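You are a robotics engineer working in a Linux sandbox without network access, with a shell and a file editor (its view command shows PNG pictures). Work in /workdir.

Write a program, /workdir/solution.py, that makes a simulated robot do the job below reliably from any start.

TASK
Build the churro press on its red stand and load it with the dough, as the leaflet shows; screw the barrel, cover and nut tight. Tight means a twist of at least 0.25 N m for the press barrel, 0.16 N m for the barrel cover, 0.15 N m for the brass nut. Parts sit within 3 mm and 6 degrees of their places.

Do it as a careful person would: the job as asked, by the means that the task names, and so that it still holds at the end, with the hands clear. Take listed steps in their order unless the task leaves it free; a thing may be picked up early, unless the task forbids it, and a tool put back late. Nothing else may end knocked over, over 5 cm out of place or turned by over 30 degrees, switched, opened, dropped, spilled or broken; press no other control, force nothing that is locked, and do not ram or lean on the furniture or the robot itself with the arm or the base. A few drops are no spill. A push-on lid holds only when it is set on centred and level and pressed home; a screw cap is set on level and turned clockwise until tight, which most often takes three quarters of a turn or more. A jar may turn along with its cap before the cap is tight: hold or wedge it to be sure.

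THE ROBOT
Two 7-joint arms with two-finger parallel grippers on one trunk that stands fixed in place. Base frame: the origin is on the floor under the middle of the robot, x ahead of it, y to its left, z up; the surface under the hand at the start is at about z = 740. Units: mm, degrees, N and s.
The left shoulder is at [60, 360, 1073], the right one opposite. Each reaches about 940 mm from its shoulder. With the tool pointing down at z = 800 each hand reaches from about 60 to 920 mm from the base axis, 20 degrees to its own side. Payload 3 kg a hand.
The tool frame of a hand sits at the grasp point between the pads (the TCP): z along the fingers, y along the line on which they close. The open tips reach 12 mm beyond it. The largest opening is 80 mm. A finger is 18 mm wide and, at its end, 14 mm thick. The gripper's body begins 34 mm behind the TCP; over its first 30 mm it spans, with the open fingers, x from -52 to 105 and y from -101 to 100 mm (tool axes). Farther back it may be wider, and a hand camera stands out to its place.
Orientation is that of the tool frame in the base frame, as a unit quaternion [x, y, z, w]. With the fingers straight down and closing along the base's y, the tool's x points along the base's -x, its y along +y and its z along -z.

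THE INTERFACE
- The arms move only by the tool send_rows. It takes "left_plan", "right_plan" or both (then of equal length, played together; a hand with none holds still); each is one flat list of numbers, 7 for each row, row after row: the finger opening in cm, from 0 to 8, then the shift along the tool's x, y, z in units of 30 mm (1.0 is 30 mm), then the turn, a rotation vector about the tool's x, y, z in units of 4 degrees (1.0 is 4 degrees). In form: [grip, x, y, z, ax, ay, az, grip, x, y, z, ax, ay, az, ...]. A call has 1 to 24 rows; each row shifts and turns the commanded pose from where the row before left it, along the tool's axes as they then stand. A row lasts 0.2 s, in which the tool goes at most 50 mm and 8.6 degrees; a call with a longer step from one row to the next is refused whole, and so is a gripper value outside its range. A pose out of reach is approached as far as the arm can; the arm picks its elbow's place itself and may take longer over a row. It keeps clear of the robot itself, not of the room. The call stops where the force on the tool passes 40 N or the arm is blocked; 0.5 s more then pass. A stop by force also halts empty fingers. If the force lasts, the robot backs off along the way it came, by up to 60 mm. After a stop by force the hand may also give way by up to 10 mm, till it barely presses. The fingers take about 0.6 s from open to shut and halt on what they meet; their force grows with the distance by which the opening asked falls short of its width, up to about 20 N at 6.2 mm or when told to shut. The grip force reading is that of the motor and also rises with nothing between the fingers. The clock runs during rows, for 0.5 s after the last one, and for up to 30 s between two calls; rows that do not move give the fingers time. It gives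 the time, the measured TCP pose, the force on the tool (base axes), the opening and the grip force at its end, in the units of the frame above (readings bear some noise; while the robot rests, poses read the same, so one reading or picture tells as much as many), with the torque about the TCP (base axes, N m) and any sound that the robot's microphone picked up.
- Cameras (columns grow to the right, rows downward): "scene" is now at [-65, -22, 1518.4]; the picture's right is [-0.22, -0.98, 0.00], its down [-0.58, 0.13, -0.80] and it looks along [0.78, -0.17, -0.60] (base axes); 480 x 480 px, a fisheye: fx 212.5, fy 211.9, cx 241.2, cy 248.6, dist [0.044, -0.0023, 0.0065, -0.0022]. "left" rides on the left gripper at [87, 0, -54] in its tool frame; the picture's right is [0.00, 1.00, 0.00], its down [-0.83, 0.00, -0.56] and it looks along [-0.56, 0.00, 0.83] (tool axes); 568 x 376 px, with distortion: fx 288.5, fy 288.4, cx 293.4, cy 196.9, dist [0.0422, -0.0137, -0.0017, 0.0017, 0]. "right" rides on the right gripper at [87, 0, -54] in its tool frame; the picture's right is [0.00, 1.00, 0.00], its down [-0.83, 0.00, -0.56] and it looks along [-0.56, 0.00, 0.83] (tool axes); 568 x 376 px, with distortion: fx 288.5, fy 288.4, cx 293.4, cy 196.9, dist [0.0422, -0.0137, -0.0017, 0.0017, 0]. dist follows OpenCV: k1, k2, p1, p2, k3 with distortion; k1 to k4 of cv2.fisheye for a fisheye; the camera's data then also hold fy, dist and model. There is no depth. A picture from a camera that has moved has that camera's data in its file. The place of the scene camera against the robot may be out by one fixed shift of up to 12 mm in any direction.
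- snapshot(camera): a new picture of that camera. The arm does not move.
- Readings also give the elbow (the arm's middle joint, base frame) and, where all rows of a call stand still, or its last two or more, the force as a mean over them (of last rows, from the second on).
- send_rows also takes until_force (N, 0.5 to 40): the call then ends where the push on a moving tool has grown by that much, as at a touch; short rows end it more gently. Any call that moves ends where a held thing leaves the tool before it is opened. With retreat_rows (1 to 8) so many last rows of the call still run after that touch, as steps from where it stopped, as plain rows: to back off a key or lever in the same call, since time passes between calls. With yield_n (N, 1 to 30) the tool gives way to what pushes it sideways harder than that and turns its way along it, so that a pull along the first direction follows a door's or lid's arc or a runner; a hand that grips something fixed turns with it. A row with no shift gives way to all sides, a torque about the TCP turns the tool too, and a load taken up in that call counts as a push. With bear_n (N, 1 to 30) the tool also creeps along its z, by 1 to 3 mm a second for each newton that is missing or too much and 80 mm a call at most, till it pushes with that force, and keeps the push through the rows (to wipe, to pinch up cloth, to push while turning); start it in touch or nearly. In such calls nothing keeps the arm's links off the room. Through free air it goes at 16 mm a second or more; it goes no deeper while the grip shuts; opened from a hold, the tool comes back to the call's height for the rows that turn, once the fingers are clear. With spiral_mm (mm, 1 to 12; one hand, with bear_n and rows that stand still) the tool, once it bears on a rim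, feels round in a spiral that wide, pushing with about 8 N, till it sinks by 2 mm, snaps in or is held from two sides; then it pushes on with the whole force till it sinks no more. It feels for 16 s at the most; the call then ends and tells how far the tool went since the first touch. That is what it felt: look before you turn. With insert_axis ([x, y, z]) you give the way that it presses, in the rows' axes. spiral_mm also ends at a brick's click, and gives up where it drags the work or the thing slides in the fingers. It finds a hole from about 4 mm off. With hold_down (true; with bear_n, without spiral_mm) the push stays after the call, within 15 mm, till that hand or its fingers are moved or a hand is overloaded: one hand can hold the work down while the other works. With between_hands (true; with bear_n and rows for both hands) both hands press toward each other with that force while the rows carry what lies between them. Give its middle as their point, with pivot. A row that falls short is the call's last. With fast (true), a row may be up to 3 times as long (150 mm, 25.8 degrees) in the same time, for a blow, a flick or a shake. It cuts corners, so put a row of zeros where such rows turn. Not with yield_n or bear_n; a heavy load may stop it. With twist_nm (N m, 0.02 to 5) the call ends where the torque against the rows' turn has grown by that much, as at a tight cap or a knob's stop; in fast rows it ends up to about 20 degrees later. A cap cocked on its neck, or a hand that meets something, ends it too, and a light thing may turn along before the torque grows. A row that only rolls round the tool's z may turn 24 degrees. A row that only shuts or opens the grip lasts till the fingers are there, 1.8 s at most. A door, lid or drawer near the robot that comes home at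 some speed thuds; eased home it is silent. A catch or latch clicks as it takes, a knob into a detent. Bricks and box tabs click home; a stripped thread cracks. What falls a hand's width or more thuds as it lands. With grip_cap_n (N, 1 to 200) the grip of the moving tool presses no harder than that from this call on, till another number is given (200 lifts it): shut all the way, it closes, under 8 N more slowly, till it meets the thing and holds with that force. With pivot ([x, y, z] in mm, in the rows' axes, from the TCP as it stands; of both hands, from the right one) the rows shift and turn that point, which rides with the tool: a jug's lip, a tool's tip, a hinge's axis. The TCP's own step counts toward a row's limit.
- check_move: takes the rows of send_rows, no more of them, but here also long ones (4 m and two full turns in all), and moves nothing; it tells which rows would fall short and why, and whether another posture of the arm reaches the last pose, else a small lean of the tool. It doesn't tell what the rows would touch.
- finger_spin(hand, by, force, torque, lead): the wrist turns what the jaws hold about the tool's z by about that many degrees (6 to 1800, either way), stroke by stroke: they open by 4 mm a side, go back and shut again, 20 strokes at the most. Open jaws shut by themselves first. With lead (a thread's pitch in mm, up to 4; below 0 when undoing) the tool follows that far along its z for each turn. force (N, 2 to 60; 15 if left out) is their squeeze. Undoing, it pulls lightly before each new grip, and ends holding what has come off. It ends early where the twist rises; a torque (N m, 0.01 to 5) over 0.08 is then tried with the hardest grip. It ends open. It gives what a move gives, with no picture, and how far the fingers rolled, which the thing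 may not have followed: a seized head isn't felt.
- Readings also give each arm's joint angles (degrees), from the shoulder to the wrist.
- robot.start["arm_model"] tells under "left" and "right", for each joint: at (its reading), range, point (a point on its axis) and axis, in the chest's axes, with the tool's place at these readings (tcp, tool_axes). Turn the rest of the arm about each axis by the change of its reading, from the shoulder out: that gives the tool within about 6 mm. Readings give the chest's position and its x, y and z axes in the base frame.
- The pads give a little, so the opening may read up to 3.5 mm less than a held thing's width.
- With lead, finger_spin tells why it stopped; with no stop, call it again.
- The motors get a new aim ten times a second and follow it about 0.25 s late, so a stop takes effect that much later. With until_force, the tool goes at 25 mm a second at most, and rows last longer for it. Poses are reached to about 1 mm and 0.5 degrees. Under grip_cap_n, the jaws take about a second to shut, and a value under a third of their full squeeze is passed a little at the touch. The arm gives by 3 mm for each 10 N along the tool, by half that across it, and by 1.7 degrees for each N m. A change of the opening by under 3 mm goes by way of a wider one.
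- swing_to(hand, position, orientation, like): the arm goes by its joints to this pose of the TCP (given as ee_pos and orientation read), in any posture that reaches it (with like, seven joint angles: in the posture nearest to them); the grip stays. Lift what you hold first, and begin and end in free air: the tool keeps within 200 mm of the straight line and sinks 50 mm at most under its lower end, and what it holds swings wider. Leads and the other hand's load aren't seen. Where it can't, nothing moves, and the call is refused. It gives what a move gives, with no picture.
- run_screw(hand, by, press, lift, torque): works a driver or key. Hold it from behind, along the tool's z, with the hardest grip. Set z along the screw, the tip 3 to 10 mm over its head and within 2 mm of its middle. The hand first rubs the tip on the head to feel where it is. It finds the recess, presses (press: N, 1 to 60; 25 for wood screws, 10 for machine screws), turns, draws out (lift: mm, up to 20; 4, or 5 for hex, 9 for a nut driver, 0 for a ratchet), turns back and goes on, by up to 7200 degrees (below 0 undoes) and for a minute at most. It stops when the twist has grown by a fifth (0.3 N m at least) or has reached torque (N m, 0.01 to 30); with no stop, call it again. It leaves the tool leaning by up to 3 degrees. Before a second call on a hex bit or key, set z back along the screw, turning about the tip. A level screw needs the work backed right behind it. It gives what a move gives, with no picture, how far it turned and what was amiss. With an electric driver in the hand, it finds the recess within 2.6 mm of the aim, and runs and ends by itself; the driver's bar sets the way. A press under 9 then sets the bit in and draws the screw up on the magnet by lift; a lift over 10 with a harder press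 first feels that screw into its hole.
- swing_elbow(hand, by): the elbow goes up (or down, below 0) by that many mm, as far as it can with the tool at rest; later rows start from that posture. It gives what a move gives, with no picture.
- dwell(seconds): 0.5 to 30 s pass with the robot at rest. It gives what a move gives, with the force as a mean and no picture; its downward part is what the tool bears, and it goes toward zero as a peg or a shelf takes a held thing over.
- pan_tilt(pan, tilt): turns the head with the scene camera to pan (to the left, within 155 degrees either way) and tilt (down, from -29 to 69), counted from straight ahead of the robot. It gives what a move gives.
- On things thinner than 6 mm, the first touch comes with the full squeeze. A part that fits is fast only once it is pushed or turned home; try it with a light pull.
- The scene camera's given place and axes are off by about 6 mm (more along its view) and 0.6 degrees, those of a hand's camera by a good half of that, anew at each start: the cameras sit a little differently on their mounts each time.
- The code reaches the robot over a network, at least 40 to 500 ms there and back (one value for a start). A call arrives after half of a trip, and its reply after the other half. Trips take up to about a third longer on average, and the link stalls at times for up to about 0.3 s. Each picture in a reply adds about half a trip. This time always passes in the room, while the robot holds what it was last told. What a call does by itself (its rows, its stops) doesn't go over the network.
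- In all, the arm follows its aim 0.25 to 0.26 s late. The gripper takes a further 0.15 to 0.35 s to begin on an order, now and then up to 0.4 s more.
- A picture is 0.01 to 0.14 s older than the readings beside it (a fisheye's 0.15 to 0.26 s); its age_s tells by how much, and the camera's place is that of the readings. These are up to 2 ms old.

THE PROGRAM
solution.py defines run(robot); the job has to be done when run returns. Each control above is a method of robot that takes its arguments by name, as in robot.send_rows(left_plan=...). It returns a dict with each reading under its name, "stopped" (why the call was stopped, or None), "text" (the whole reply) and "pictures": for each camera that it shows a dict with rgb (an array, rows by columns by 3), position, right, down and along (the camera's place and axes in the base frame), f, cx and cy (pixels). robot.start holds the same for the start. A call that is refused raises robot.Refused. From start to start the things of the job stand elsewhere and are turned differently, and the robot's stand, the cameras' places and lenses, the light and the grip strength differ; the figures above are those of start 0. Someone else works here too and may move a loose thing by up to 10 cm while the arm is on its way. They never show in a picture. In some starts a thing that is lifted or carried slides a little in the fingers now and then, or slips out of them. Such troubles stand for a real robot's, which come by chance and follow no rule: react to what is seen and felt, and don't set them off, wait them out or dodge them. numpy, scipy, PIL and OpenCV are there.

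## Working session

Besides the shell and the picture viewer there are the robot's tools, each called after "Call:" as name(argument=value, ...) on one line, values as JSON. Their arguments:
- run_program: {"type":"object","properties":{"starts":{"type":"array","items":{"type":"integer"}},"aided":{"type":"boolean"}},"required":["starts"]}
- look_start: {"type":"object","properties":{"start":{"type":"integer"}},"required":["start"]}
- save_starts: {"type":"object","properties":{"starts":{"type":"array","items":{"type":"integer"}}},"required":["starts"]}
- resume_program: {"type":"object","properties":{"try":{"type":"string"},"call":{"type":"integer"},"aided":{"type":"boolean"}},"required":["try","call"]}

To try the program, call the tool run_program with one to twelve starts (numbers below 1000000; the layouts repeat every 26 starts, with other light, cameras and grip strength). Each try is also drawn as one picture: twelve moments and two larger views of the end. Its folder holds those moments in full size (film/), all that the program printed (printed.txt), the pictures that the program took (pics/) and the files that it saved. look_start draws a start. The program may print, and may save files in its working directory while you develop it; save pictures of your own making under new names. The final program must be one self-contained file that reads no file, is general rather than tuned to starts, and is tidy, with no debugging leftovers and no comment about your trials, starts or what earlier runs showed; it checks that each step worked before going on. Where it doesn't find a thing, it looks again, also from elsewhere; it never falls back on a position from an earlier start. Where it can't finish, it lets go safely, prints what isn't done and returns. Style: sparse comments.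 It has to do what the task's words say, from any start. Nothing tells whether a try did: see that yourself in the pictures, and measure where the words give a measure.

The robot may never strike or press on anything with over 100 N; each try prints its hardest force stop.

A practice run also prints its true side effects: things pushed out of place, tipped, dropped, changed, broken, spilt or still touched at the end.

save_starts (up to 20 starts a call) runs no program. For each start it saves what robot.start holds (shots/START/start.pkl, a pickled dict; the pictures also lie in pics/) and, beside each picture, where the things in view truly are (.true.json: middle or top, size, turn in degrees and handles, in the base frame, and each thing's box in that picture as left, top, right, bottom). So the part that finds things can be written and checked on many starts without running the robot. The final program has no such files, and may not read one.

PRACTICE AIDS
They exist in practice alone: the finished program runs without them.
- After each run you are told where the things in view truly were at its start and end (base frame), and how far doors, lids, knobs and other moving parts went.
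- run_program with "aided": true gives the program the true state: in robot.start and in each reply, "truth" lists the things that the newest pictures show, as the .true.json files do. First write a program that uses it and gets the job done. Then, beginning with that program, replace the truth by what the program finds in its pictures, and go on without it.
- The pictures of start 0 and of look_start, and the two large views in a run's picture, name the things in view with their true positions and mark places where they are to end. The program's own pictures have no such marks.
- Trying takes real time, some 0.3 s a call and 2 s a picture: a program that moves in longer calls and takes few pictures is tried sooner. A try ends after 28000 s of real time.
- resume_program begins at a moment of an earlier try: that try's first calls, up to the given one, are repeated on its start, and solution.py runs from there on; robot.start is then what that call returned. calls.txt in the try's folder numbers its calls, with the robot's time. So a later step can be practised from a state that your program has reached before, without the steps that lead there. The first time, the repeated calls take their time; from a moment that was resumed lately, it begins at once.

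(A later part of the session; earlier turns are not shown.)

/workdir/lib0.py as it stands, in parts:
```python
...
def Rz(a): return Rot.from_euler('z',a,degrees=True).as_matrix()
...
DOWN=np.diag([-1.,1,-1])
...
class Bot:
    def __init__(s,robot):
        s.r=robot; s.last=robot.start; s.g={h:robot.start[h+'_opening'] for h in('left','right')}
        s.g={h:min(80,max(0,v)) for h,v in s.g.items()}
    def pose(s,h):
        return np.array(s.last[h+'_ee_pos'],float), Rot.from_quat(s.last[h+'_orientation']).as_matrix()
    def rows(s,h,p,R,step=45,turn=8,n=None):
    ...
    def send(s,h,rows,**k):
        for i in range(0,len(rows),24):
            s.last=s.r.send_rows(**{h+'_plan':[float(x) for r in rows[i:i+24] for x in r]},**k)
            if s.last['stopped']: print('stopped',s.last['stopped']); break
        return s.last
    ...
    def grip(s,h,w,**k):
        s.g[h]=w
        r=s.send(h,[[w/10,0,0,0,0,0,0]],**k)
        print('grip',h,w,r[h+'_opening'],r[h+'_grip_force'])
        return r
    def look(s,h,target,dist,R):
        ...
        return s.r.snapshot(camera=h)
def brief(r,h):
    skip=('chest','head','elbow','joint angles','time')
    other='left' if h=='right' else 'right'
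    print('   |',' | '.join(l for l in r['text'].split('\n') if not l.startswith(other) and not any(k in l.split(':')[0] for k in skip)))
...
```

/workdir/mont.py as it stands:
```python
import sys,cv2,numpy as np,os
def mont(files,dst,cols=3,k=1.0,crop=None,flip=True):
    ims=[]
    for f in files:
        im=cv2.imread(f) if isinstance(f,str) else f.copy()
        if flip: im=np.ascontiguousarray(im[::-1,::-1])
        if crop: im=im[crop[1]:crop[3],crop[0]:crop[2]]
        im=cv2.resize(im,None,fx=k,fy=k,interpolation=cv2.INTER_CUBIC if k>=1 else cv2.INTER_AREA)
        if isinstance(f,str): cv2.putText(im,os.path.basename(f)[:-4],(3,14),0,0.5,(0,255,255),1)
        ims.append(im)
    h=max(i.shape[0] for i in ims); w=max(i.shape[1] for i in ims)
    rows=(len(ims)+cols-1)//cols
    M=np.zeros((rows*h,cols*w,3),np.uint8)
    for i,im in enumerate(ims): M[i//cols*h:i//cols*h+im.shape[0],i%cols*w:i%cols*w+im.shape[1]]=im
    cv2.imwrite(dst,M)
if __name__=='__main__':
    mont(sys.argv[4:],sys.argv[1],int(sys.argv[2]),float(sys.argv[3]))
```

```bash
cd /workdir; d=$(ls -d runs/* | tail -1); cat $d/printed.txt | cut -c1-600; python3 mont.py v/m1.png 3 1 $(ls $d/pics/*.png | tail -n +5)
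```

```text
grip left 0 59.4 24.2
   | left_ee_pos: [795.5, 99.9, 753.8] | left_orientation: [-0.148, 0.989, -0.001, 0.0] | left_force: [-0.3, -0.6, 0.1] | left_mean force: [-0.01, 0.01, 0.23] | left_wrist_torque: [0.04, 0.02, -0.04] | left_opening: 59.4 | left_grip_force: 24.2 | left joints allow a turn about the tool's z of: [260.0, -90.0]
stopped stopped in row 3 (left hand): the held thing left the tool; the commanded pose is now the measured one
SHORT left [np.float64(796.0), np.float64(100.0), 900] [-2.3  3.5 -1.7] [18.0, 54.6, 2.2, 60.0, -1.9, 65.4, 36.7]
stopped stopped in row 1 (left hand): the held thing left the tool; the commanded pose is now the measured one
   | left_ee_pos: [793.7, 103.5, 898.3] | left_orientation: [-0.144, 0.99, -0.001, 0.001] | left_force: [0.1, -0.4, -0.4] | left_mean force: [0.59, 0.29, -0.54] | left_wrist_torque: [0.0, 0.02, -0.02] | left_opening: 0.2 | left_grip_force: 18.8 | left joints allow a turn about the tool's z of: [260.0, -90.0] | stopped in row 1 (left hand): the held thing left the tool; the commanded pose is now the measured one
   | left_ee_pos: [676.2, -67.2, 795.6] | left_orientation: [0.714, 0.7, 0.002, -0.002] | left_force: [0.7, -0.8, -0.3] | left_wrist_torque: [0.03, 0.0, 0.01] | left_opening: 0.2 | left_grip_force: 19.1 | left joints allow a turn about the tool's z of: [170.0, -190.0]
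stopped stopped in row 4 (left hand): the force on the tool passed its limit at 40 N (the readings are from after the stop); the commanded pose is now the measured one
   | left_ee_pos: [677.8, -65.6, 768.4] | left_orientation: [0.718, 0.696, 0.0, 0.0] | left_force: [-0.1, -0.4, 0.4] | left_mean force: [-0.17, -0.32, 5.79] | left_wrist_torque: [0.0, 0.02, 0.0] | left_opening: 14.0 | left_grip_force: 0.6 | left joints allow a turn about the tool's z of: [170.0, -190.0] | the left tool went since the first touch: [0.9, 1.2, 0.0] | stops so far: 1, the hardest at 40 N | stopped in row 4 (left hand): the force on the tool passed its limit at 40 N (the readings are from after the stop); the commanded pose is now the measured one
stopped stopped in row 1 (left hand): the force on the tool passed its limit at 40 N (the readings are from after the stop); the commanded pose is now the measured one
grip left 80 64.7 0.6
   TRUE collar ([798.0, 104.0, 753.0], 15.0, 0, [740.0, 766.0])
   TRUE stand ([676.0, -67.0, 772.0], -91.0, 0, [740.0, 804.0])
SHORT left [np.float64(676.4), np.float64(-63.3), 1070] [ 0.9 -0.1 -4.6] [21.0, 42.3, 22.7, 59.6, -15.2, 80.6, -50.9]
SHORT left [480, 380, 1070] [ 0.  -3.3  2.7] [-7.7, -22.1, 5.0, 141.4, 2.2, 60.9, -3.8]
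SHORT right [np.float64(784.0), np.float64(-39.0), 920] [ 0.1 -0.2  3.1] [20.5, 59.0, 7.0, 48.6, -6.3, 72.9, 25.9]
grip right 0 35.5 23.9
   | right_ee_pos: [783.6, -39.4, 757.2] | right_orientation: [0.0, 1.0, 0.0, 0.0] | right_force: [-0.5, 0.3, -0.7] | right_mean force: [0.23, 0.06, -0.15] | right_wrist_torque: [0.01, 0.0, 0.01] | right_opening: 35.5 | right_grip_force: 23.9 | right joints allow a turn about the tool's z of: [100.0, -240.0] | stops so far: 2, the hardest at 40 N
   | right_ee_pos: [783.5, -38.8, 921.5] | right_orientation: [0.0, 1.0, 0.0, 0.0] | right_force: [-0.1, 1.0, -1.7] | right_mean force: [-0.22, -0.16, -0.93] | right_wrist_torque: [0.01, 0.03, 0.01] | right_opening: 35.5 | right_grip_force: 23.8 | right joints allow a turn about the tool's z of: [100.0, -240.0] | stops so far: 2, the hardest at 40 N
   | right_ee_pos: [677.0, -66.0, 817.0] | right_orientation: [0.0, 1.0, 0.0, 0.003] | right_force: [-0.8, -0.1, -1.1] | right_wrist_torque: [-0.01, 0.0, 0.05] | right_opening: 35.5 | right_grip_force: 24.4 | right joints allow a turn about the tool's z of: [120.0, -260.0] | stops so far: 2, the hardest at 40 N
stopped stopped in row 4 (right hand): the force on the tool passed its limit at 40 N (the readings are from after the stop); the commanded pose is now the measured one
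   | right_ee_pos: [674.8, -64.7, 769.9] | right_orientation: [0.009, 1.0, -0.002, 0.004] | right_force: [-0.4, -1.1, -1.1] | right_mean force: [-0.19, -0.81, 5.25] | right_wrist_torque: [0.04, -0.05, 0.03] | right_opening: 34.9 | right_grip_force: 24.5 | right joints allow a turn about the tool's z of: [120.0, -270.0] | the right tool went since the first touch: [-2.8, 1.1, -2.8] | stops so far: 3, the hardest at 40 N | stopped in row 4 (right hand): the force on the tool passed its limit at 40 N (the readings are from after the stop); the commanded pose is now the measured one
grip right 60 40.3 0.1
SHORT right [675.3 -66.4 785.5] [-1.   1.  -9.5] [21.0, 46.8, 5.2, 94.3, -6.4, 39.0, 30.5]
   TRUE collar ([798.0, 104.0, 753.0], 15.0, 0, [740.0, 766.0])
   TRUE stand ([676.0, -66.0, 852.0], -91.0, 1, [819.0, 885.0])
   TRUE nozzle ([675.0, -64.0, 843.0], -59.0, 1, [836.0, 850.0])
SHORT right [np.float64(674.4), np.float64(-65.9), 1070] [ 1.2 -2.8 -2.4] [19.4, 23.8, 7.2, 86.5, -3.1, 69.5, 28.1]
SHORT right [480, -380, 1070] [3.3 2.2 4.1] [4.2, -21.9, -6.2, 141.1, -2.4, 60.6, -0.5]
SHORT left [np.float64(602.0), np.float64(199.0), 920] [-2.2 -2.9 -0.7] [1.9, 15.1, 15.2, 123.7, -5.8, 41.9, 20.7]
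stopped stopped in row 4 (left hand): the force on the tool passed its limit at 40 N (the readings are from after the stop); the commanded pose is now the measured one
stopped stopped in row 1 (left hand): the force on the tool passed its limit at 44 N (the readings are from after the stop); the commanded pose is now the measured one
SHORT left [602. 199. 778.] [ 7.6  0.4 31.4] [6.0, 29.0, 9.8, 122.2, -12.7, 28.8, 26.0]
stopped stopped in row 3 (left hand): the force on the tool passed its limit at 54 N (the readings are from after the stop); the commanded pose is now the measured one
stopped stopped in row 2 (left hand): the force on the tool passed its limit at 44 N (the readings are from after the stop); the commanded pose is now the measured one
stopped stopped in row 2 (left hand): the force on the tool passed its limit at 46 N (the readings are from after the stop); the commanded pose is now the measured one
SHORT left [602. 199. 753.] [12.  -0.6 55. ] [9.3, 29.4, 6.8, 121.6, -15.2, 28.3, 29.6]
grip left 0 0.0 18.7
   | left_ee_pos: [613.7, 198.4, 809.4] | left_orientation: [-0.009, 0.999, 0.021, 0.025] | left_force: [-0.3, -0.1, 8.1] | left_mean force: [-0.12, -0.37, 7.25] | left_wrist_torque: [0.03, -0.06, -0.03] | left_opening: 0.0 | left_grip_force: 18.7 | left joints allow a turn about the tool's z of: [270.0, -140.0] | stops so far: 8, the hardest at 54 N
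stopped stopped in row 3 (left hand): the force on the tool passed its limit at 55 N (the readings are from after the stop); the commanded pose is now the measured one
SHORT left [602. 199. 773.] [12.3 -1.  36.7] [7.8, 29.2, 8.1, 122.1, -13.6, 27.3, 27.4]
   | left_ee_pos: [601.4, 199.9, 919.4] | left_orientation: [-0.001, 1.0, 0.001, 0.0] | left_force: [-0.6, -0.2, 0.7] | left_mean force: [0.04, 0.01, 0.05] | left_wrist_torque: [0.01, -0.01, -0.02] | left_opening: 0.0 | left_grip_force: 0.0 | left joints allow a turn about the tool's z of: [260.0, -100.0] | stops so far: 9, the hardest at 55 N
   | left_ee_pos: [675.8, -69.2, 806.8] | left_orientation: [-0.001, 1.0, -0.002, -0.001] | left_force: [-0.2, -0.2, 0.3] | left_wrist_torque: [-0.01, -0.04, 0.02] | left_opening: 0.0 | left_grip_force: 0.1 | left joints allow a turn about the tool's z of: [260.0, -90.0] | stops so far: 9, the hardest at 55 N
   | left_ee_pos: [671.1, -60.8, 752.4] | left_orientation: [-0.028, 1.0, -0.005, -0.001] | left_force: [-8.9, -5.2, 10.7] | left_mean force: [-0.1, -0.74, 6.56] | left_wrist_torque: [0.06, 0.09, 0.08] | left_opening: 0.0 | left_grip_force: 0.1 | left joints allow a turn about the tool's z of: [270.0, -90.0] | the left tool went since the first touch: [-5.3, 9.2, 0.0] | stops so far: 9, the hardest at 55 N
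grip left 80 79.8 0.0
SHORT left [671.6 -60.8 767.5] [ 2.8  5.9 -6.3] [26.7, 59.4, 10.1, 73.4, -11.7, 47.9, 43.0]
SHORT left [671.6 -60.8 832.5] [ 1.2 -3.2 -0.1] [26.8, 52.6, 11.0, 74.4, -10.5, 54.2, 42.9]
   TRUE collar ([798.0, 104.0, 753.0], 15.0, 0, [740.0, 766.0])
   TRUE stand ([483.0, -377.0, 1036.0], -90.0, 0, [1004.0, 1069.0])
   TRUE nozzle ([482.0, -375.0, 1027.0], -58.0, 0, [1020.0, 1034.0])
   TRUE ring ([593.0, 183.0, 743.0], -33.0, 0, [740.0, 746.0])
SHORT left [np.float64(672.8), np.float64(-64.0), 1070] [-1.9  2.5  0.5] [26.9, 39.2, 12.3, 61.9, -7.5, 79.8, 41.1]
SHORT right [np.float64(481.4), np.float64(-376.4), np.float64(1036.4)] [-0.1 -0.7 -6.7] [4.1, -19.1, -6.3, 145.4, -2.5, 53.6, -0.3]
SHORT right [np.float64(533.0), np.float64(-45.0), 980] [-0.5 -0.2  6.2] [23.9, 9.0, 10.1, 120.4, -2.3, 50.8, -24.8]
stopped stopped in row 3 (right hand): the force on the tool passed its limit at 40 N (the readings are from after the stop); the commanded pose is now the measured one
stopped stopped in row 1 (right hand): the force on the tool passed its limit at 45 N (the readings are from after the stop); the commanded pose is now the measured one
SHORT right [533. -45. 860.] [ 3.5  2.2 22.4] [23.6, 19.7, 9.9, 123.3, -4.5, 36.3, -23.8]
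stopped stopped in row 3 (right hand): the force on the tool passed its limit at 40 N (the readings are from after the stop); the commanded pose is now the measured one
stopped stopped in row 2 (right hand): the force on the tool passed its limit at 45 N (the readings are from after the stop); the commanded pose is now the measured one
stopped stopped in row 2 (right hand): the force on the tool passed its limit at 43 N (the readings are from after the stop); the commanded pose is now the measured one
SHORT right [533. -45. 835.] [ 4.8  3.5 47. ] [23.3, 19.9, 10.2, 123.3, -4.4, 35.6, -23.5]
grip right 0 35.2 23.8
   | right_ee_pos: [538.3, -41.4, 881.8] | right_orientation: [-0.498, 0.867, 0.008, 0.014] | right_force: [-0.9, -1.1, 3.2] | right_mean force: [-1.14, -1.28, 3.78] | right_wrist_torque: [0.02, 0.06, 0.01] | right_opening: 35.2 | right_grip_force: 23.8 | right joints allow a turn about the tool's z of: [180.0, -220.0] | stops so far: 14, the hardest at 55 N
stopped stopped in row 3 (right hand): the force on the tool passed its limit at 53 N (the readings are from after the stop); the commanded pose is now the measured one
SHORT right [533. -45. 855.] [ 6.1  3.5 26.9] [23.1, 19.9, 10.3, 123.3, -4.6, 35.4, -23.3]
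stopped stopped in row 3 (right hand): the held thing left the tool; the commanded pose is now the measured one
   | right_ee_pos: [533.5, -44.0, 977.8] | right_orientation: [-0.501, 0.866, 0.0, -0.003] | right_force: [-0.2, -0.1, 0.5] | right_mean force: [0.1, 0.05, 0.07] | right_wrist_torque: [0.0, 0.0, 0.01] | right_opening: 0.0 | right_grip_force: 19.0 | right joints allow a turn about the tool's z of: [140.0, -190.0] | stops so far: 15, the hardest at 55 N
   | right_ee_pos: [675.6, -66.2, 890.6] | right_orientation: [-0.501, 0.866, -0.002, -0.002] | right_force: [-0.8, 0.7, 0.5] | right_wrist_torque: [0.01, 0.0, -0.02] | right_opening: 0.0 | right_grip_force: 19.0 | right joints allow a turn about the tool's z of: [180.0, -200.0] | stops so far: 15, the hardest at 55 N
   | right_ee_pos: [673.6, -64.6, 831.4] | right_orientation: [-0.51, 0.86, 0.013, -0.008] | right_force: [1.9, -1.2, 8.8] | right_mean force: [0.97, 0.11, 6.7] | right_wrist_torque: [0.3, 0.3, 0.02] | right_opening: 0.0 | right_grip_force: 19.3 | right joints allow a turn about the tool's z of: [180.0, -200.0] | the right tool went since the first touch: [-3.0, 1.3, -2.1] | stops so far: 15, the hardest at 55 N
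   TRUE collar ([798.0, 104.0, 753.0], 15.0, 0, [740.0, 766.0])
   TRUE stand ([539.0, -43.0, 884.0], -34.0, 1, [851.0, 918.0])
   TRUE nozzle None
   TRUE ring ([593.0, 183.0, 743.0], -33.0, 0, [740.0, 746.0])
   TRUE barrel ([536.0, -41.0, 797.0], 127.0, 0, [740.0, 854.0])
   | right_ee_pos: [671.9, -63.7, 831.0] | right_orientation: [-0.271, 0.962, 0.01, -0.009] | right_force: [-1.8, -1.5, 4.4] | right_wrist_torque: [0.24, 0.09, 0.09] | right_opening: 0.0 | right_grip_force: 18.2 | right joints allow a turn about the tool's z of: [150.0, -230.0] | stops so far: 15, the hardest at 55 N
   | right_ee_pos: [672.4, -64.5, 826.5] | right_orientation: [-0.014, 1.0, 0.006, -0.014] | right_force: [0.0, -0.6, -0.1] | right_wrist_torque: [0.03, -0.03, -0.03] | right_opening: 0.0 | right_grip_force: 18.8 | right joints allow a turn about the tool's z of: [120.0, -260.0] | stops so far: 15, the hardest at 55 N
   | right_ee_pos: [673.0, -65.0, 823.5] | right_orientation: [0.246, 0.969, 0.004, -0.011] | right_force: [0.8, -3.2, 1.3] | right_wrist_torque: [0.1, 0.03, 0.22] | right_opening: 0.0 | right_grip_force: 18.8 | right joints allow a turn about the tool's z of: [90.0, -290.0] | stops so far: 15, the hardest at 55 N
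   | right_ee_pos: [672.6, -64.5, 818.3] | right_orientation: [0.491, 0.871, -0.002, -0.012] | right_force: [-0.1, -0.2, 0.0] | right_wrist_torque: [0.09, 0.05, 0.0] | right_opening: 0.0 | right_grip_force: 19.0 | right joints allow a turn about the tool's z of: [60.0, -320.0] | stops so far: 15, the hardest at 55 N
   | right_ee_pos: [671.8, -63.8, 811.9] | right_orientation: [0.698, 0.716, -0.003, -0.01] | right_force: [0.2, 0.6, 0.0] | right_wrist_torque: [-0.01, 0.01, -0.01] | right_opening: 0.0 | right_grip_force: 18.8 | right joints allow a turn about the tool's z of: [30.0, -350.0] | stops so far: 15, the hardest at 55 N
   TRUE collar ([798.0, 104.0, 753.0], 15.0, 0, [740.0, 766.0])
   TRUE stand ([606.0, 20.0, 802.0], 0.0, 26, [738.0, 866.0])
   TRUE nozzle None
   TRUE ring ([593.0, 183.0, 743.0], -33.0, 0, [740.0, 746.0])
   TRUE barrel ([500.0, -38.0, 770.0], 139.0, 89, [726.0, 813.0])
```

View /workdir/v/m1.png

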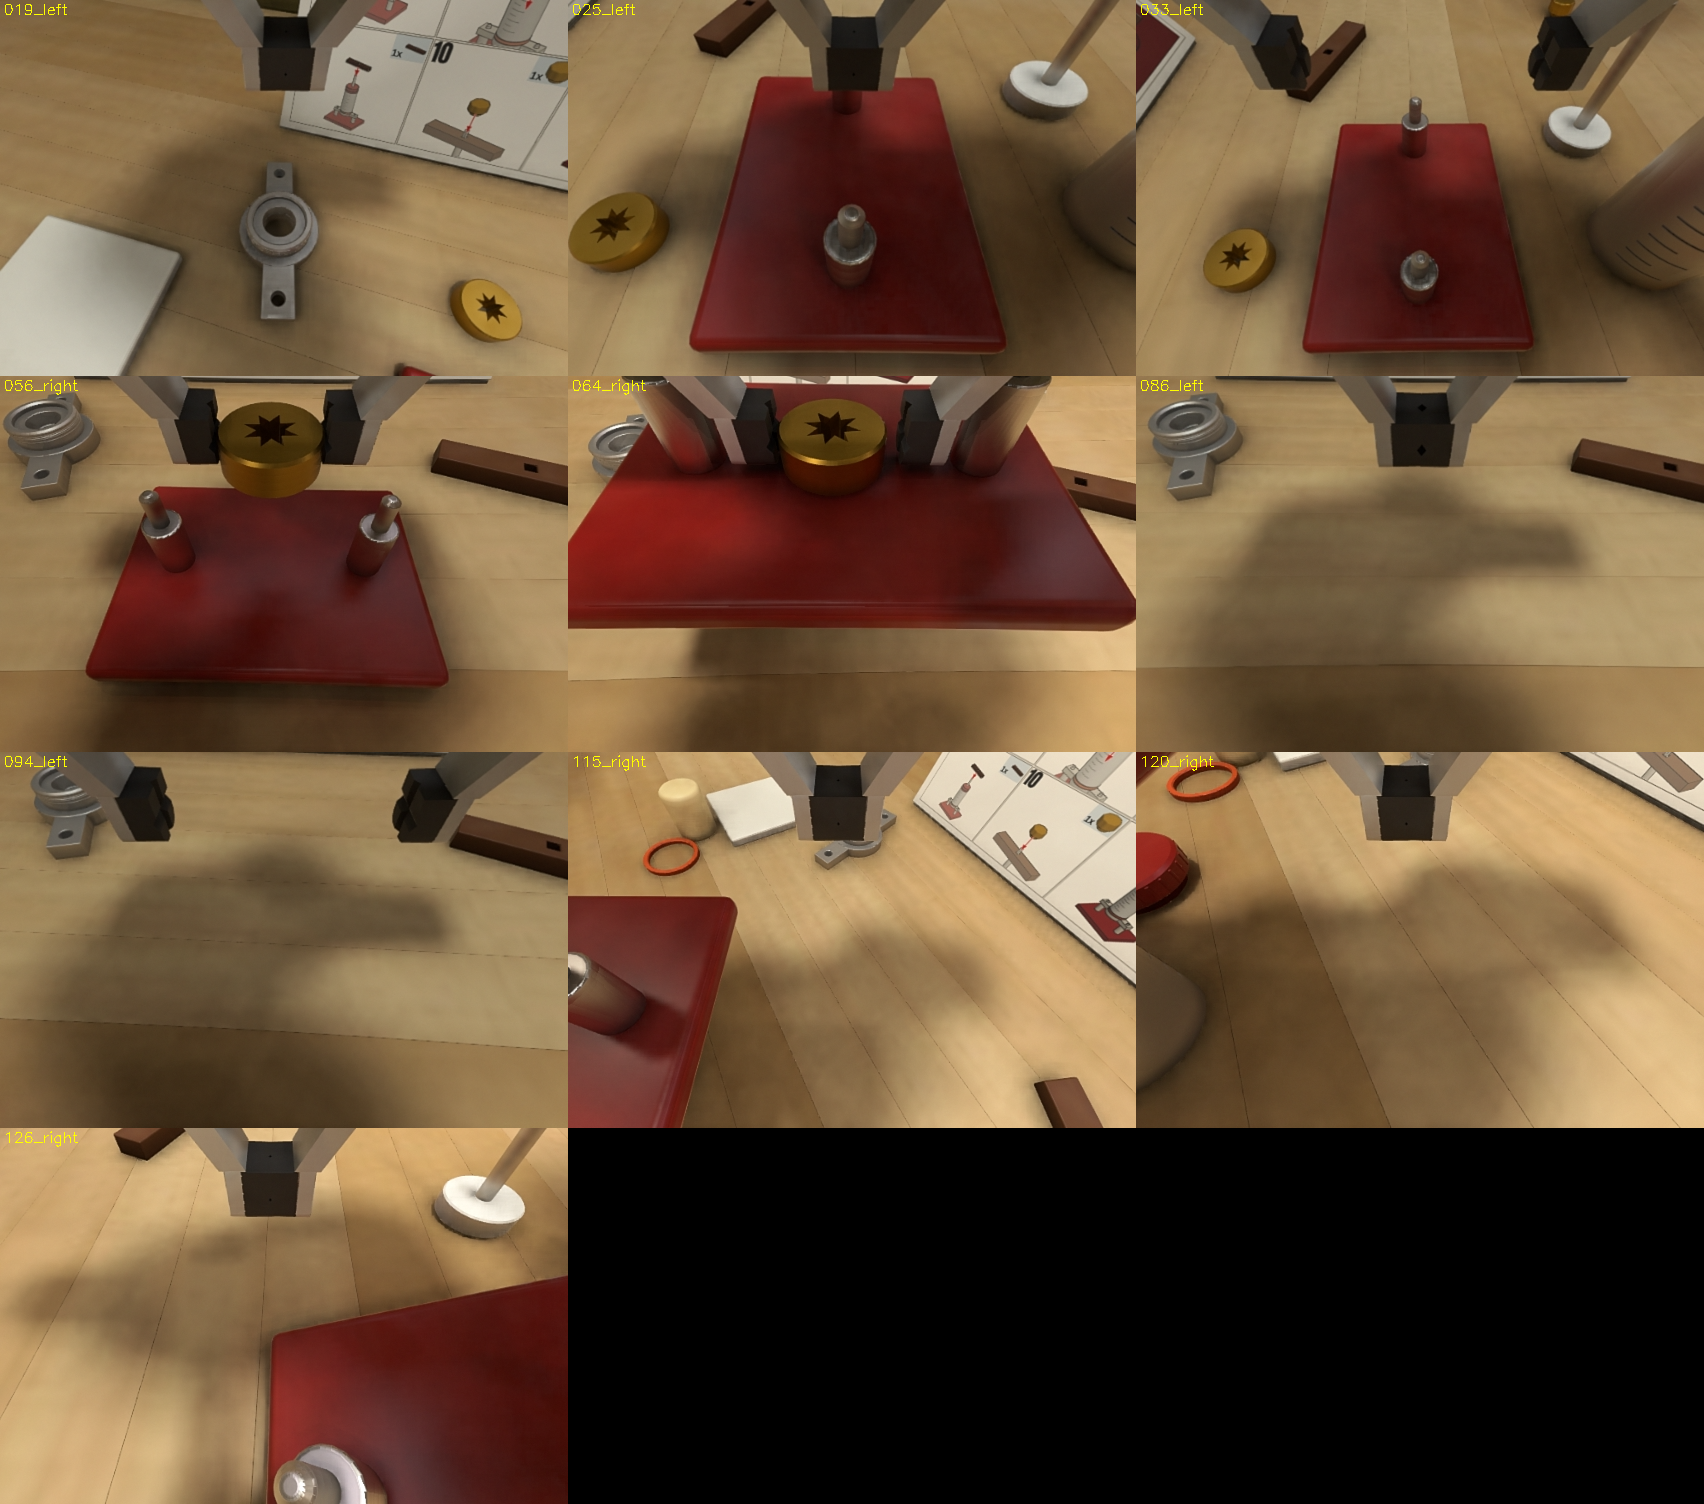

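```bash
cd /workdir; python3 - <<'E'
s=open('lib0.py').read()
i=s.index('def brief')
s=s[:i].replace("if s.last['stopped']: print('stopped',s.last['stopped']); break","if s.last['stopped']: print('  STOP',s.last['stopped'][:110]); break").replace("        print('grip',h,w,r[h+'_opening'],r[h+'_grip_force'])\n","")
s+='''
def brief(r,h,tag=''):
    R=Rot.from_quat(r[h+'_orientation']).as_matrix()
    known=('chest','head','elbow','joint','time','ee_pos','orientation','force','torque','opening','stopped in')
    extra=[l for l in r['text'].split('\\n') if not any(k in l.split(':')[0] for k in known)]
    print('  ',tag,r[h+'_ee_pos'],'yaw %.1f'%np.degrees(np.arctan2(-R[0,1],R[1,1])),'F',r.get(h+'_mean force',r[h+'_force']),'M',r[h+'_wrist_torque'],'w',r[h+'_opening'],r[h+'_grip_force'],*extra)
class Ex(Bot):
    def T(s,cam='scene'):
        r=s.r.snapshot(camera=cam)
        s.tr=getattr(s,'tr',{}); new={t['name'].split()[-1]:t for t in r['truth']}; s.tr.update(new)
        return new
    def show(s,names,cam='scene'):
        T=s.T(cam)
        print('   TRUE',*[(n,T.get(n) and (T[n]['centre'],T[n]['yaw'],T[n]['tilt'])) for n in names.split()])
    def go(s,h,p,R=None,fine=0,**k):
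        r=s.send(h,s.rows(h,p,R,k.pop('step',45),k.pop('turn',8),k.pop('n',None)),**k)
        if r['stopped'] and not k: raise RuntimeError(r['stopped'])
        for i in range(fine):
            if np.linalg.norm(s.pose(h)[0]-p)<0.45: break
            r=s.send(h,s.rows(h,p,R))
        e=s.pose(h)[0]-p
        if np.linalg.norm(e)>7 and not k: print('SHORT',h,p,e,r[h+'_joint angles'])
        return r
    def home(s,h):
        sg=1 if h=='left' else -1
        p,R=s.pose(h); s.go(h,[p[0],p[1],max(p[2],1070)],R)
        s.go(h,[480,sg*380,1070],DOWN)
    def pick(s,h,p,R,w,high=1000,**k):
        p=np.array(p,float); s.g[h]=min(80,w+24)
        p0,R0=s.pose(h); s.go(h,[p0[0],p0[1],max(p0[2],high)],R0)
        s.go(h,[p[0],p[1],high],R); s.go(h,p+[0,0,25],R,fine=1); s.go(h,p,R,step=15,fine=2)
        r=s.grip(h,0,**k); brief(r,h,'grip'); pg=s.pose(h)[0]
        s.go(h,p+[0,0,20],R,step=10); s.go(h,[p[0],p[1],high],R,step=25)
        r=s.send(h,[[0]*7]*3); brief(r,h,'lifted')
        return pg
    def still(s,h,n=2,**k):
        r=s.send(h,[[s.g[h]/10,0,0,0,0,0,0]]*n,**k); brief(r,h,'still'); return r
    def release(s,h,w,up=60):
        s.grip(h,w); p,R=s.pose(h); s.go(h,p+[0,0,15],R,step=10); s.go(h,p+[0,0,up],R)
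'''
open('lib0.py','w').write(s)
E
cat > ex4.py <<'E'
def run(robot):
    b=Ex(robot); b.home('left'); b.home('right'); robot.pan_tilt(pan=0,tilt=45); T=b.T()
    S=np.array(T['stand']['centre'][:2]); sy=T['stand']['yaw']
    h='left'
    c=T['collar']; 
    R=Rz(c['yaw'])@DOWN
    pg=b.pick(h,[*c['centre'][:2],753.5],R,60,high=940)
    robot.snapshot(camera=h)
    R=Rz(sy)@DOWN
    b.go(h,[*S,940],R); b.go(h,[*S,824],R,fine=2); robot.snapshot(camera=h)
    r=b.go(h,[*S,796],R,step=5,until_force=4); brief(r,h)
    b.still(h,4,bear_n=10,spiral_mm=4)
    b.release(h,80,100); b.show('collar stand',h)
    c=T['nozzle']; R=DOWN
    b.pick(h,[*c['centre'][:2],757],R,36,high=940)
    b.go(h,[*S,940],R); b.go(h,[*S,835],R,fine=2); robot.snapshot(camera=h)
    r=b.go(h,[*S,818],R,step=5,until_force=4); brief(r,h)
    b.still(h,4,bear_n=10,spiral_mm=4)
    b.release(h,60,80); b.show('collar stand nozzle',h)
    c=T['ring']; R=Rz(-30)@DOWN
    b.pick(h,[*c['centre'][:2],753],R,59,high=940)
    R=Rz(-90)@DOWN
    b.go(h,[*S,940],R); b.go(h,[*S,840],R,fine=2); robot.snapshot(camera=h)
    r=b.go(h,[*S,806],R,step=5,until_force=4); brief(r,h)
    b.still(h,4,bear_n=10,spiral_mm=4)
    b.release(h,80,80); b.show('collar stand nozzle ring',h)
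    b.home(h)
    h='right'; c=T['barrel']; R=Rz(0)@DOWN
    b.pick(h,[*c['centre'][:2],835],R,62,high=980)
    R=Rz(90)@DOWN
    b.go(h,[*S,980],R); b.go(h,[*S,925],R,fine=2); robot.snapshot(camera=h)
    r=b.go(h,[*S,890],R,step=5,until_force=4); brief(r,h)
    b.still(h,4,bear_n=10,spiral_mm=4)
    b.show('collar stand nozzle ring barrel',h)
    for i in range(5):
        r=b.send(h,[[0,0,0,0,0,0,2.5]]*3,bear_n=5,twist_nm=0.4); brief(r,h)
    b.show('collar stand nozzle ring barrel',h)
E
cat lib0.py ex4.py > solution.py
```

```text
(no output)
```

Call:
run_program(starts=[14], aided=true)

```text
start 14: the program ran to its end; ended at 164 s after 100 calls; force stops 0; side effects: press barrel is still touched; picture: runs/008_start14/film.png
truly, at the start (base frame, mm): press stand middle [620.0, 20.0, 772.0], turned -90.0 degrees; nozzle collar middle [544.0, 229.0, 753.0], turned -93.0 degrees; star nozzle middle [764.0, 372.0, 747.0], turned 91.0 degrees; sealing ring middle [363.0, 115.0, 743.0], turned -48.0 degrees; dough roll middle [497.0, 46.0, 769.0], turned 77.0 degrees; press plunger middle [671.0, -127.0, 808.0], turned 138.0 degrees; wooden handle middle [449.0, -142.0, 747.0], turned 136.0 degrees; press barrel middle [746.0, -8.0, 797.0], turned -96.0 degrees; barrel cover middle [625.0, -354.0, 752.0], turned 61.0 degrees; brass nut middle [643.0, -202.0, 750.0], turned -23.0 degrees; dough board middle [660.0, 320.0, 746.0], turned -90.0 degrees
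truly, at the end (base frame, mm): press stand middle [620.0, 20.0, 772.0], turned -90.0 degrees; nozzle collar middle [620.0, 19.0, 799.0], turned -91.0 degrees; star nozzle middle [620.0, 20.0, 815.0], turned 89.0 degrees; sealing ring middle [620.0, 20.0, 801.0], turned -110.0 degrees; dough roll middle [497.0, 46.0, 769.0], turned 77.0 degrees; press plunger middle [671.0, -127.0, 808.0], turned 138.0 degrees; wooden handle middle [449.0, -142.0, 747.0], turned 136.0 degrees; press barrel middle [619.0, 19.0, 866.0], turned -158.0 degrees; barrel cover middle [625.0, -354.0, 752.0], turned 61.0 degrees; brass nut middle [643.0, -202.0, 750.0], turned -23.0 degrees; churro press leaflet middle [930.0, -56.0, 873.0], turned -97.0 degrees; dough board middle [660.0, 320.0, 746.0], turned -90.0 degrees
 since the first touch: [-3.0, -1.5, -0.6]
   TRUE ('collar', ([620.0, 20.0, 799.0], -90.0, 0)) ('stand', ([620.0, 20.0, 772.0], -90.0, 0)) ('nozzle', ([619.0, 19.0, 815.0], 91.0, 0))
   grip [362.6, 115.4, 752.5] yaw -30.3 F [0.05, 0.01, -0.03] M [-0.01, -0.01, -0.02] w 58.2 28.5
   lifted [361.6, 115.6, 940.2] yaw -30.3 F [-0.09, -0.06, -0.08] M [-0.03, 0.01, -0.02] w 58.2 28.0
  STOP stopped in row 7 (left hand): the force on the tool changed by as much as was asked; the commanded pose now li
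    [618.7, 20.5, 810.1] yaw -89.9 F [0.0, -0.4, 1.2] M [-0.03, -0.01, -0.01] w 58.2 27.7
  STOP stopped in row 4 (left hand): it sank and bears again, or is held from two sides; the commanded pose is now th
   still [619.9, 19.8, 809.9] yaw -91.1 F [-1.63, 0.85, 7.85] M [0.02, -0.02, -0.01] w 58.2 28.3 the left tool went since the first touch: [1.2, -0.7, 0.1]
   TRUE ('collar', ([621.0, 19.0, 799.0], -90.0, 0)) ('stand', ([620.0, 20.0, 772.0], -90.0, 0)) ('nozzle', ([620.0, 19.0, 815.0], 91.0, 0)) ('ring', ([620.0, 19.0, 801.0], -109.0, 0))
   grip [745.8, -7.7, 834.9] yaw -0.0 F [-0.21, -0.13, 0.21] M [0.03, -0.01, 0.0] w 57.7 28.2
   lifted [746.0, -9.1, 979.1] yaw -0.0 F [-0.06, 0.21, -2.05] M [0.02, -0.02, 0.01] w 57.5 27.3
  STOP stopped in row 5 (right hand): the force on the tool changed by as much as was asked; the commanded pose now l
    [620.4, 21.2, 912.5] yaw 90.1 F [-0.2, -0.8, -2.9] M [-0.01, 0.01, 0.0] w 57.4 27.5
   still [619.2, 18.5, 910.5] yaw 89.1 F [0.79, -0.09, 5.73] M [-0.09, -0.06, 0.0] w 57.4 27.8 the right tool went since the first touch: [-1.4, -3.4, -2.0]
   TRUE ('collar', ([619.0, 20.0, 799.0], -90.0, 0)) ('stand', ([620.0, 20.0, 772.0], -90.0, 0)) ('nozzle', ([619.0, 21.0, 815.0], 90.0, 0)) ('ring', ([619.0, 20.0, 801.0], -110.0, 0)) ('barrel', ([619.0, 20.0, 867.0], -7.0, 0))
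    [618.2, 18.8, 910.1] yaw 59.3 F [0.4, -1.3, 3.2] M [0.0, -0.05, 0.02] w 57.4 27.4
    [618.4, 18.6, 910.2] yaw 29.2 F [0.1, 1.6, 2.6] M [-0.17, -0.02, 0.02] w 57.4 26.9
    [617.9, 19.2, 910.0] yaw -0.8 F [0.3, 2.3, 2.0] M [0.01, 0.01, 0.02] w 57.4 27.5
    [617.8, 19.6, 909.9] yaw -30.7 F [-0.1, 2.2, 2.7] M [-0.03, -0.01, -0.02] w 57.4 28.1
    [618.0, 20.1, 909.7] yaw -60.9 F [1.5, 3.2, 3.2] M [-0.05, -0.12, 0.03] w 57.4 27.0
   TRUE ('collar', ([620.0, 19.0, 799.0], -91.0, 1)) ('stand', ([620.0, 20.0, 772.0], -90.0, 0)) ('nozzle', ([620.0, 20.0, 815.0], 89.0, 1)) ('ring', ([620.0, 20.0, 801.0], -110.0, 1)) ('barrel', ([619.0, 19.0, 866.0], -158.0, 1))
```

```bash
cd /workdir; d=$(ls -d runs/* | tail -1); head -12 $d/printed.txt | cut -c1-300; tail -3 $d/calls.txt; python3 mont.py v/m1.png 4 0.75 $(ls $d/pics/*.png | tail -n +5)
```

```text
   grip [544.7, 229.0, 753.2] yaw -92.9 F [-0.23, 0.06, 0.45] M [0.06, -0.02, -0.02] w 59.4 27.9
   lifted [543.7, 228.3, 940.3] yaw -93.0 F [-0.18, -0.16, -1.75] M [0.0, 0.0, 0.0] w 59.4 28.3
  STOP stopped in row 5 (left hand): the force on the tool changed by as much as was asked; the commanded pose now li
    [619.7, 19.9, 810.8] yaw -89.8 F [-0.5, 0.3, -1.7] M [0.03, -0.01, 0.02] w 59.4 28.0
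  STOP stopped in row 4 (left hand): it sank and bears again, or is held from two sides; the commanded pose is now th
   still [619.6, 20.3, 799.7] yaw -90.3 F [-0.33, 0.96, 4.7] M [0.02, 0.06, 0.06] w 59.4 27.9 the left tool went since the first touch: [-0.2, 0.7, -7.2]
   TRUE ('collar', ([620.0, 21.0, 799.0], -90.0, 0)) ('stand', ([620.0, 20.0, 772.0], -90.0, 0))
   grip [763.3, 372.3, 757.3] yaw -0.3 F [-0.16, -0.09, 0.16] M [0.01, 0.03, 0.02] w 35.4 28.2
   lifted [763.8, 372.0, 939.1] yaw -0.3 F [0.1, -0.02, -1.2] M [0.02, -0.03, 0.03] w 35.4 27.8
SHORT left [np.float64(620.0), np.float64(20.0), 940] [ 4.3 -1.1  7.3] [37.8, 26.9, -7.6, 100.1, 4.9, 53.6, 28.3]
  STOP stopped in row 4 (left hand): the force on the tool changed by as much as was asked; the commanded pose now li
    [620.4, 20.8, 826.8] yaw -0.3 F [-1.0, 0.5, -0.1] M [-0.01, 0.03, 0.02] w 35.4 27.9
98 162.3 s send_rows
99 163.7 s send_rows
100 163.9 s snapshot
```

View /workdir/v/m1.png

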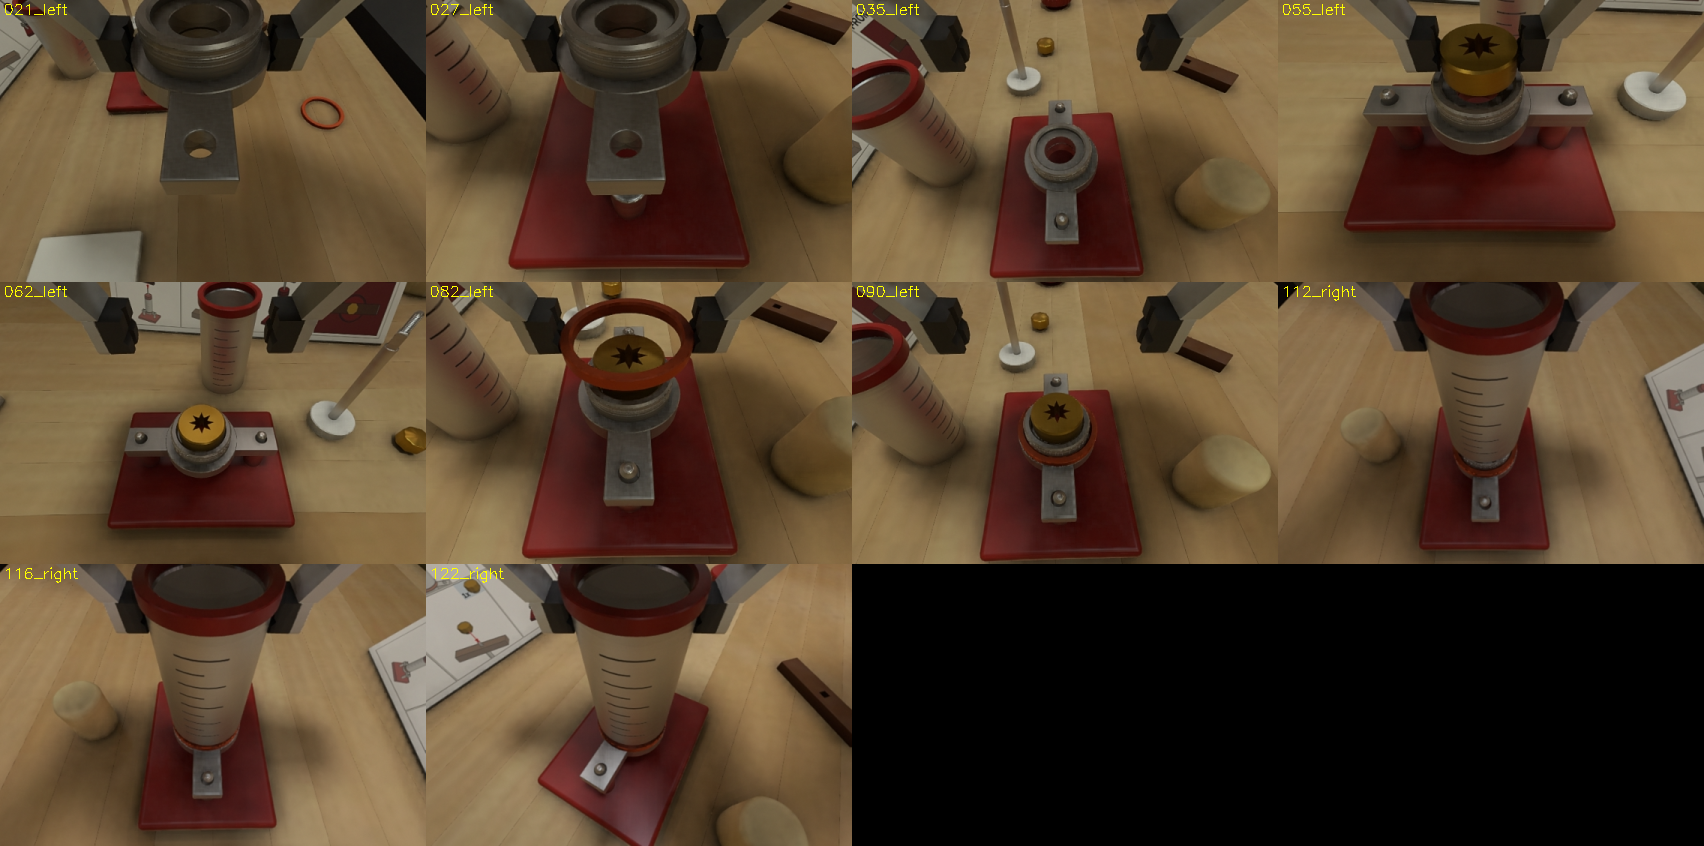

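```bash
cd /workdir; cat > ex5.py <<'E'
def run(robot):
    b=Ex(robot); h='right'
    b.last=robot.dwell(seconds=0.5)
    done=False
    for k in range(6):
        b.grip(h,72); p,R=b.pose(h)
        b.go(h,[619.7,19.7,p[2]],Rz(120)@DOWN if k==0 else Rz(120)@DOWN,turn=8,fine=1) if False else None
        b.send(h,[[7.2,0,0,0,0,0,-5]]*9); b.grip(h,0)
        for i in range(6):
            r=b.send(h,[[0,0,0,0,0,0,2.5]]*3,bear_n=4,twist_nm=0.4); brief(r,h)
            if r['stopped']: done=True; break
        b.show('collar stand nozzle ring barrel',h)
        if done: break
    b.still(h,3)
E
cat lib0.py ex5.py > solution.py; sed -i "s/s.r=robot; s.last=robot.start; /s.r=robot; s.last=robot.start if 'left_opening' in robot.start else robot.dwell(seconds=0.5); /; s/robot.start\[h+'_opening'\]/s.last[h+'_opening']/" lib0.py; cat lib0.py ex5.py > solution.py
```

```text
(no output)
```

Call:
resume_program(try="runs/008_start14", call=99, aided=true)

```text
start 14: the program ran to its end; ended at 281 s after 57 calls; force stops 1, the hardest at 40 N; side effects: press barrel is still touched; picture: runs/009_start14/film.png
truly, at the start (base frame, mm): press stand middle [620.0, 20.0, 772.0], turned -90.0 degrees; nozzle collar middle [544.0, 229.0, 753.0], turned -93.0 degrees; star nozzle middle [764.0, 372.0, 747.0], turned 91.0 degrees; sealing ring middle [363.0, 115.0, 743.0], turned -48.0 degrees; dough roll middle [497.0, 46.0, 769.0], turned 77.0 degrees; press plunger middle [671.0, -127.0, 808.0], turned 138.0 degrees; wooden handle middle [449.0, -142.0, 747.0], turned 136.0 degrees; press barrel middle [746.0, -8.0, 797.0], turned -96.0 degrees; barrel cover middle [625.0, -354.0, 752.0], turned 61.0 degrees; brass nut middle [643.0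, -202.0, 750.0], turned -23.0 degrees; dough board middle [660.0, 320.0, 746.0], turned -90.0 degrees
truly, at the end (base frame, mm): press stand middle [619.0, 21.0, 772.0], turned -90.0 degrees; nozzle collar middle [620.0, 21.0, 799.0], turned -90.0 degrees; star nozzle middle [620.0, 21.0, 815.0], turned 90.0 degrees; sealing ring middle [363.0, 115.0, 743.0], turned -48.0 degrees; dough roll middle [497.0, 46.0, 769.0], turned 77.0 degrees; press plunger middle [671.0, -127.0, 808.0], turned 138.0 degrees; wooden handle middle [449.0, -142.0, 747.0], turned 136.0 degrees; press barrel middle [621.0, 21.0, 861.0], turned -8.0 degrees; barrel cover middle [625.0, -354.0, 752.0], turned 61.0 degrees; churro press leaflet middle [930.0, -56.0, 873.0], turned -97.0 degrees; dough board middle [660.0, 320.0, 746.0], turned -90.0 degrees
 0.01, 0.0] w 57.0 27.5 stops so far: 1, the hardest at 40 N
    [621.1, 20.2, 898.2] yaw 57.2 F [-1.8, -1.0, 3.2] M [-0.01, 0.03, 0.04] w 57.0 27.7 stops so far: 1, the hardest at 40 N
    [621.7, 20.7, 898.0] yaw 27.7 F [-2.5, -1.7, 5.4] M [-0.01, 0.14, -0.03] w 57.0 28.1 stops so far: 1, the hardest at 40 N
    [621.8, 21.1, 897.9] yaw -2.3 F [-1.6, 0.3, 3.1] M [-0.1, 0.06, -0.04] w 56.9 28.0 stops so far: 1, the hardest at 40 N
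    [621.8, 21.3, 897.4] yaw -32.3 F [-2.0, 0.2, 5.1] M [-0.35, 0.15, -0.02] w 56.9 27.4 stops so far: 1, the hardest at 40 N
    [621.1, 21.5, 897.4] yaw -62.5 F [-2.5, 0.1, 3.1] M [-0.33, 0.34, 0.02] w 56.9 27.8 stops so far: 1, the hardest at 40 N
   TRUE ('collar', ([620.0, 21.0, 799.0], -90.0, 1)) ('stand', ([619.0, 20.0, 772.0], -90.0, 0)) ('nozzle', ([620.0, 21.0, 815.0], 90.0, 1)) ('ring', ([363.0, 115.0, 743.0], -48.0, 0)) ('barrel', ([621.0, 21.0, 862.0], -164.0, 1))
    [621.5, 20.3, 896.9] yaw 87.6 F [-2.1, -1.6, 6.2] M [-0.12, 0.07, -0.08] w 57.0 28.0 stops so far: 1, the hardest at 40 N
    [621.3, 20.4, 896.7] yaw 57.4 F [-4.5, -0.7, 2.4] M [-0.02, 0.23, 0.01] w 57.0 28.0 stops so far: 1, the hardest at 40 N
    [621.4, 20.7, 896.6] yaw 27.7 F [-2.1, -1.5, 3.6] M [-0.02, 0.09, 0.04] w 57.0 28.1 stops so far: 1, the hardest at 40 N
    [621.8, 21.0, 896.3] yaw -2.4 F [-1.4, 0.1, 3.4] M [0.01, 0.18, 0.03] w 57.0 27.9 stops so far: 1, the hardest at 40 N
    [621.4, 21.2, 896.1] yaw -32.5 F [-3.0, 0.6, 2.7] M [-0.27, 0.15, 0.02] w 57.0 28.1 stops so far: 1, the hardest at 40 N
    [620.9, 21.6, 895.8] yaw -62.4 F [-2.0, 0.9, 3.6] M [-0.23, 0.13, 0.03] w 56.8 27.6 stops so far: 1, the hardest at 40 N
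   TRUE ('collar', ([620.0, 21.0, 799.0], -90.0, 1)) ('stand', ([619.0, 20.0, 772.0], -90.0, 0)) ('nozzle', ([620.0, 21.0, 815.0], 90.0, 1)) ('ring', ([363.0, 115.0, 743.0], -48.0, 0)) ('barrel', ([621.0, 21.0, 861.0], 15.0, 1))
  STOP stopped in row 3 (right hand): the torque grew by the amount asked; the commanded pose is now the measured one
    [620.6, 20.3, 894.7] yaw 91.6 F [-1.9, -1.9, 1.5] M [0.04, 0.09, 0.0] w 57.2 27.9 stops so far: 1, the hardest at 40 N
   TRUE ('collar', ([620.0, 21.0, 799.0], -90.0, 1)) ('stand', ([619.0, 21.0, 772.0], -90.0, 0)) ('nozzle', ([620.0, 21.0, 815.0], 90.0, 1)) ('ring', ([363.0, 115.0, 743.0], -48.0, 0)) ('barrel', ([621.0, 21.0, 861.0], -8.0, 1))
   still [620.8, 20.2, 894.7] yaw 91.6 F [-0.92, -1.19, -0.18] M [0.03, 0.05, -0.06] w 57.2 28.4 stops so far: 1, the hardest at 40 N
```

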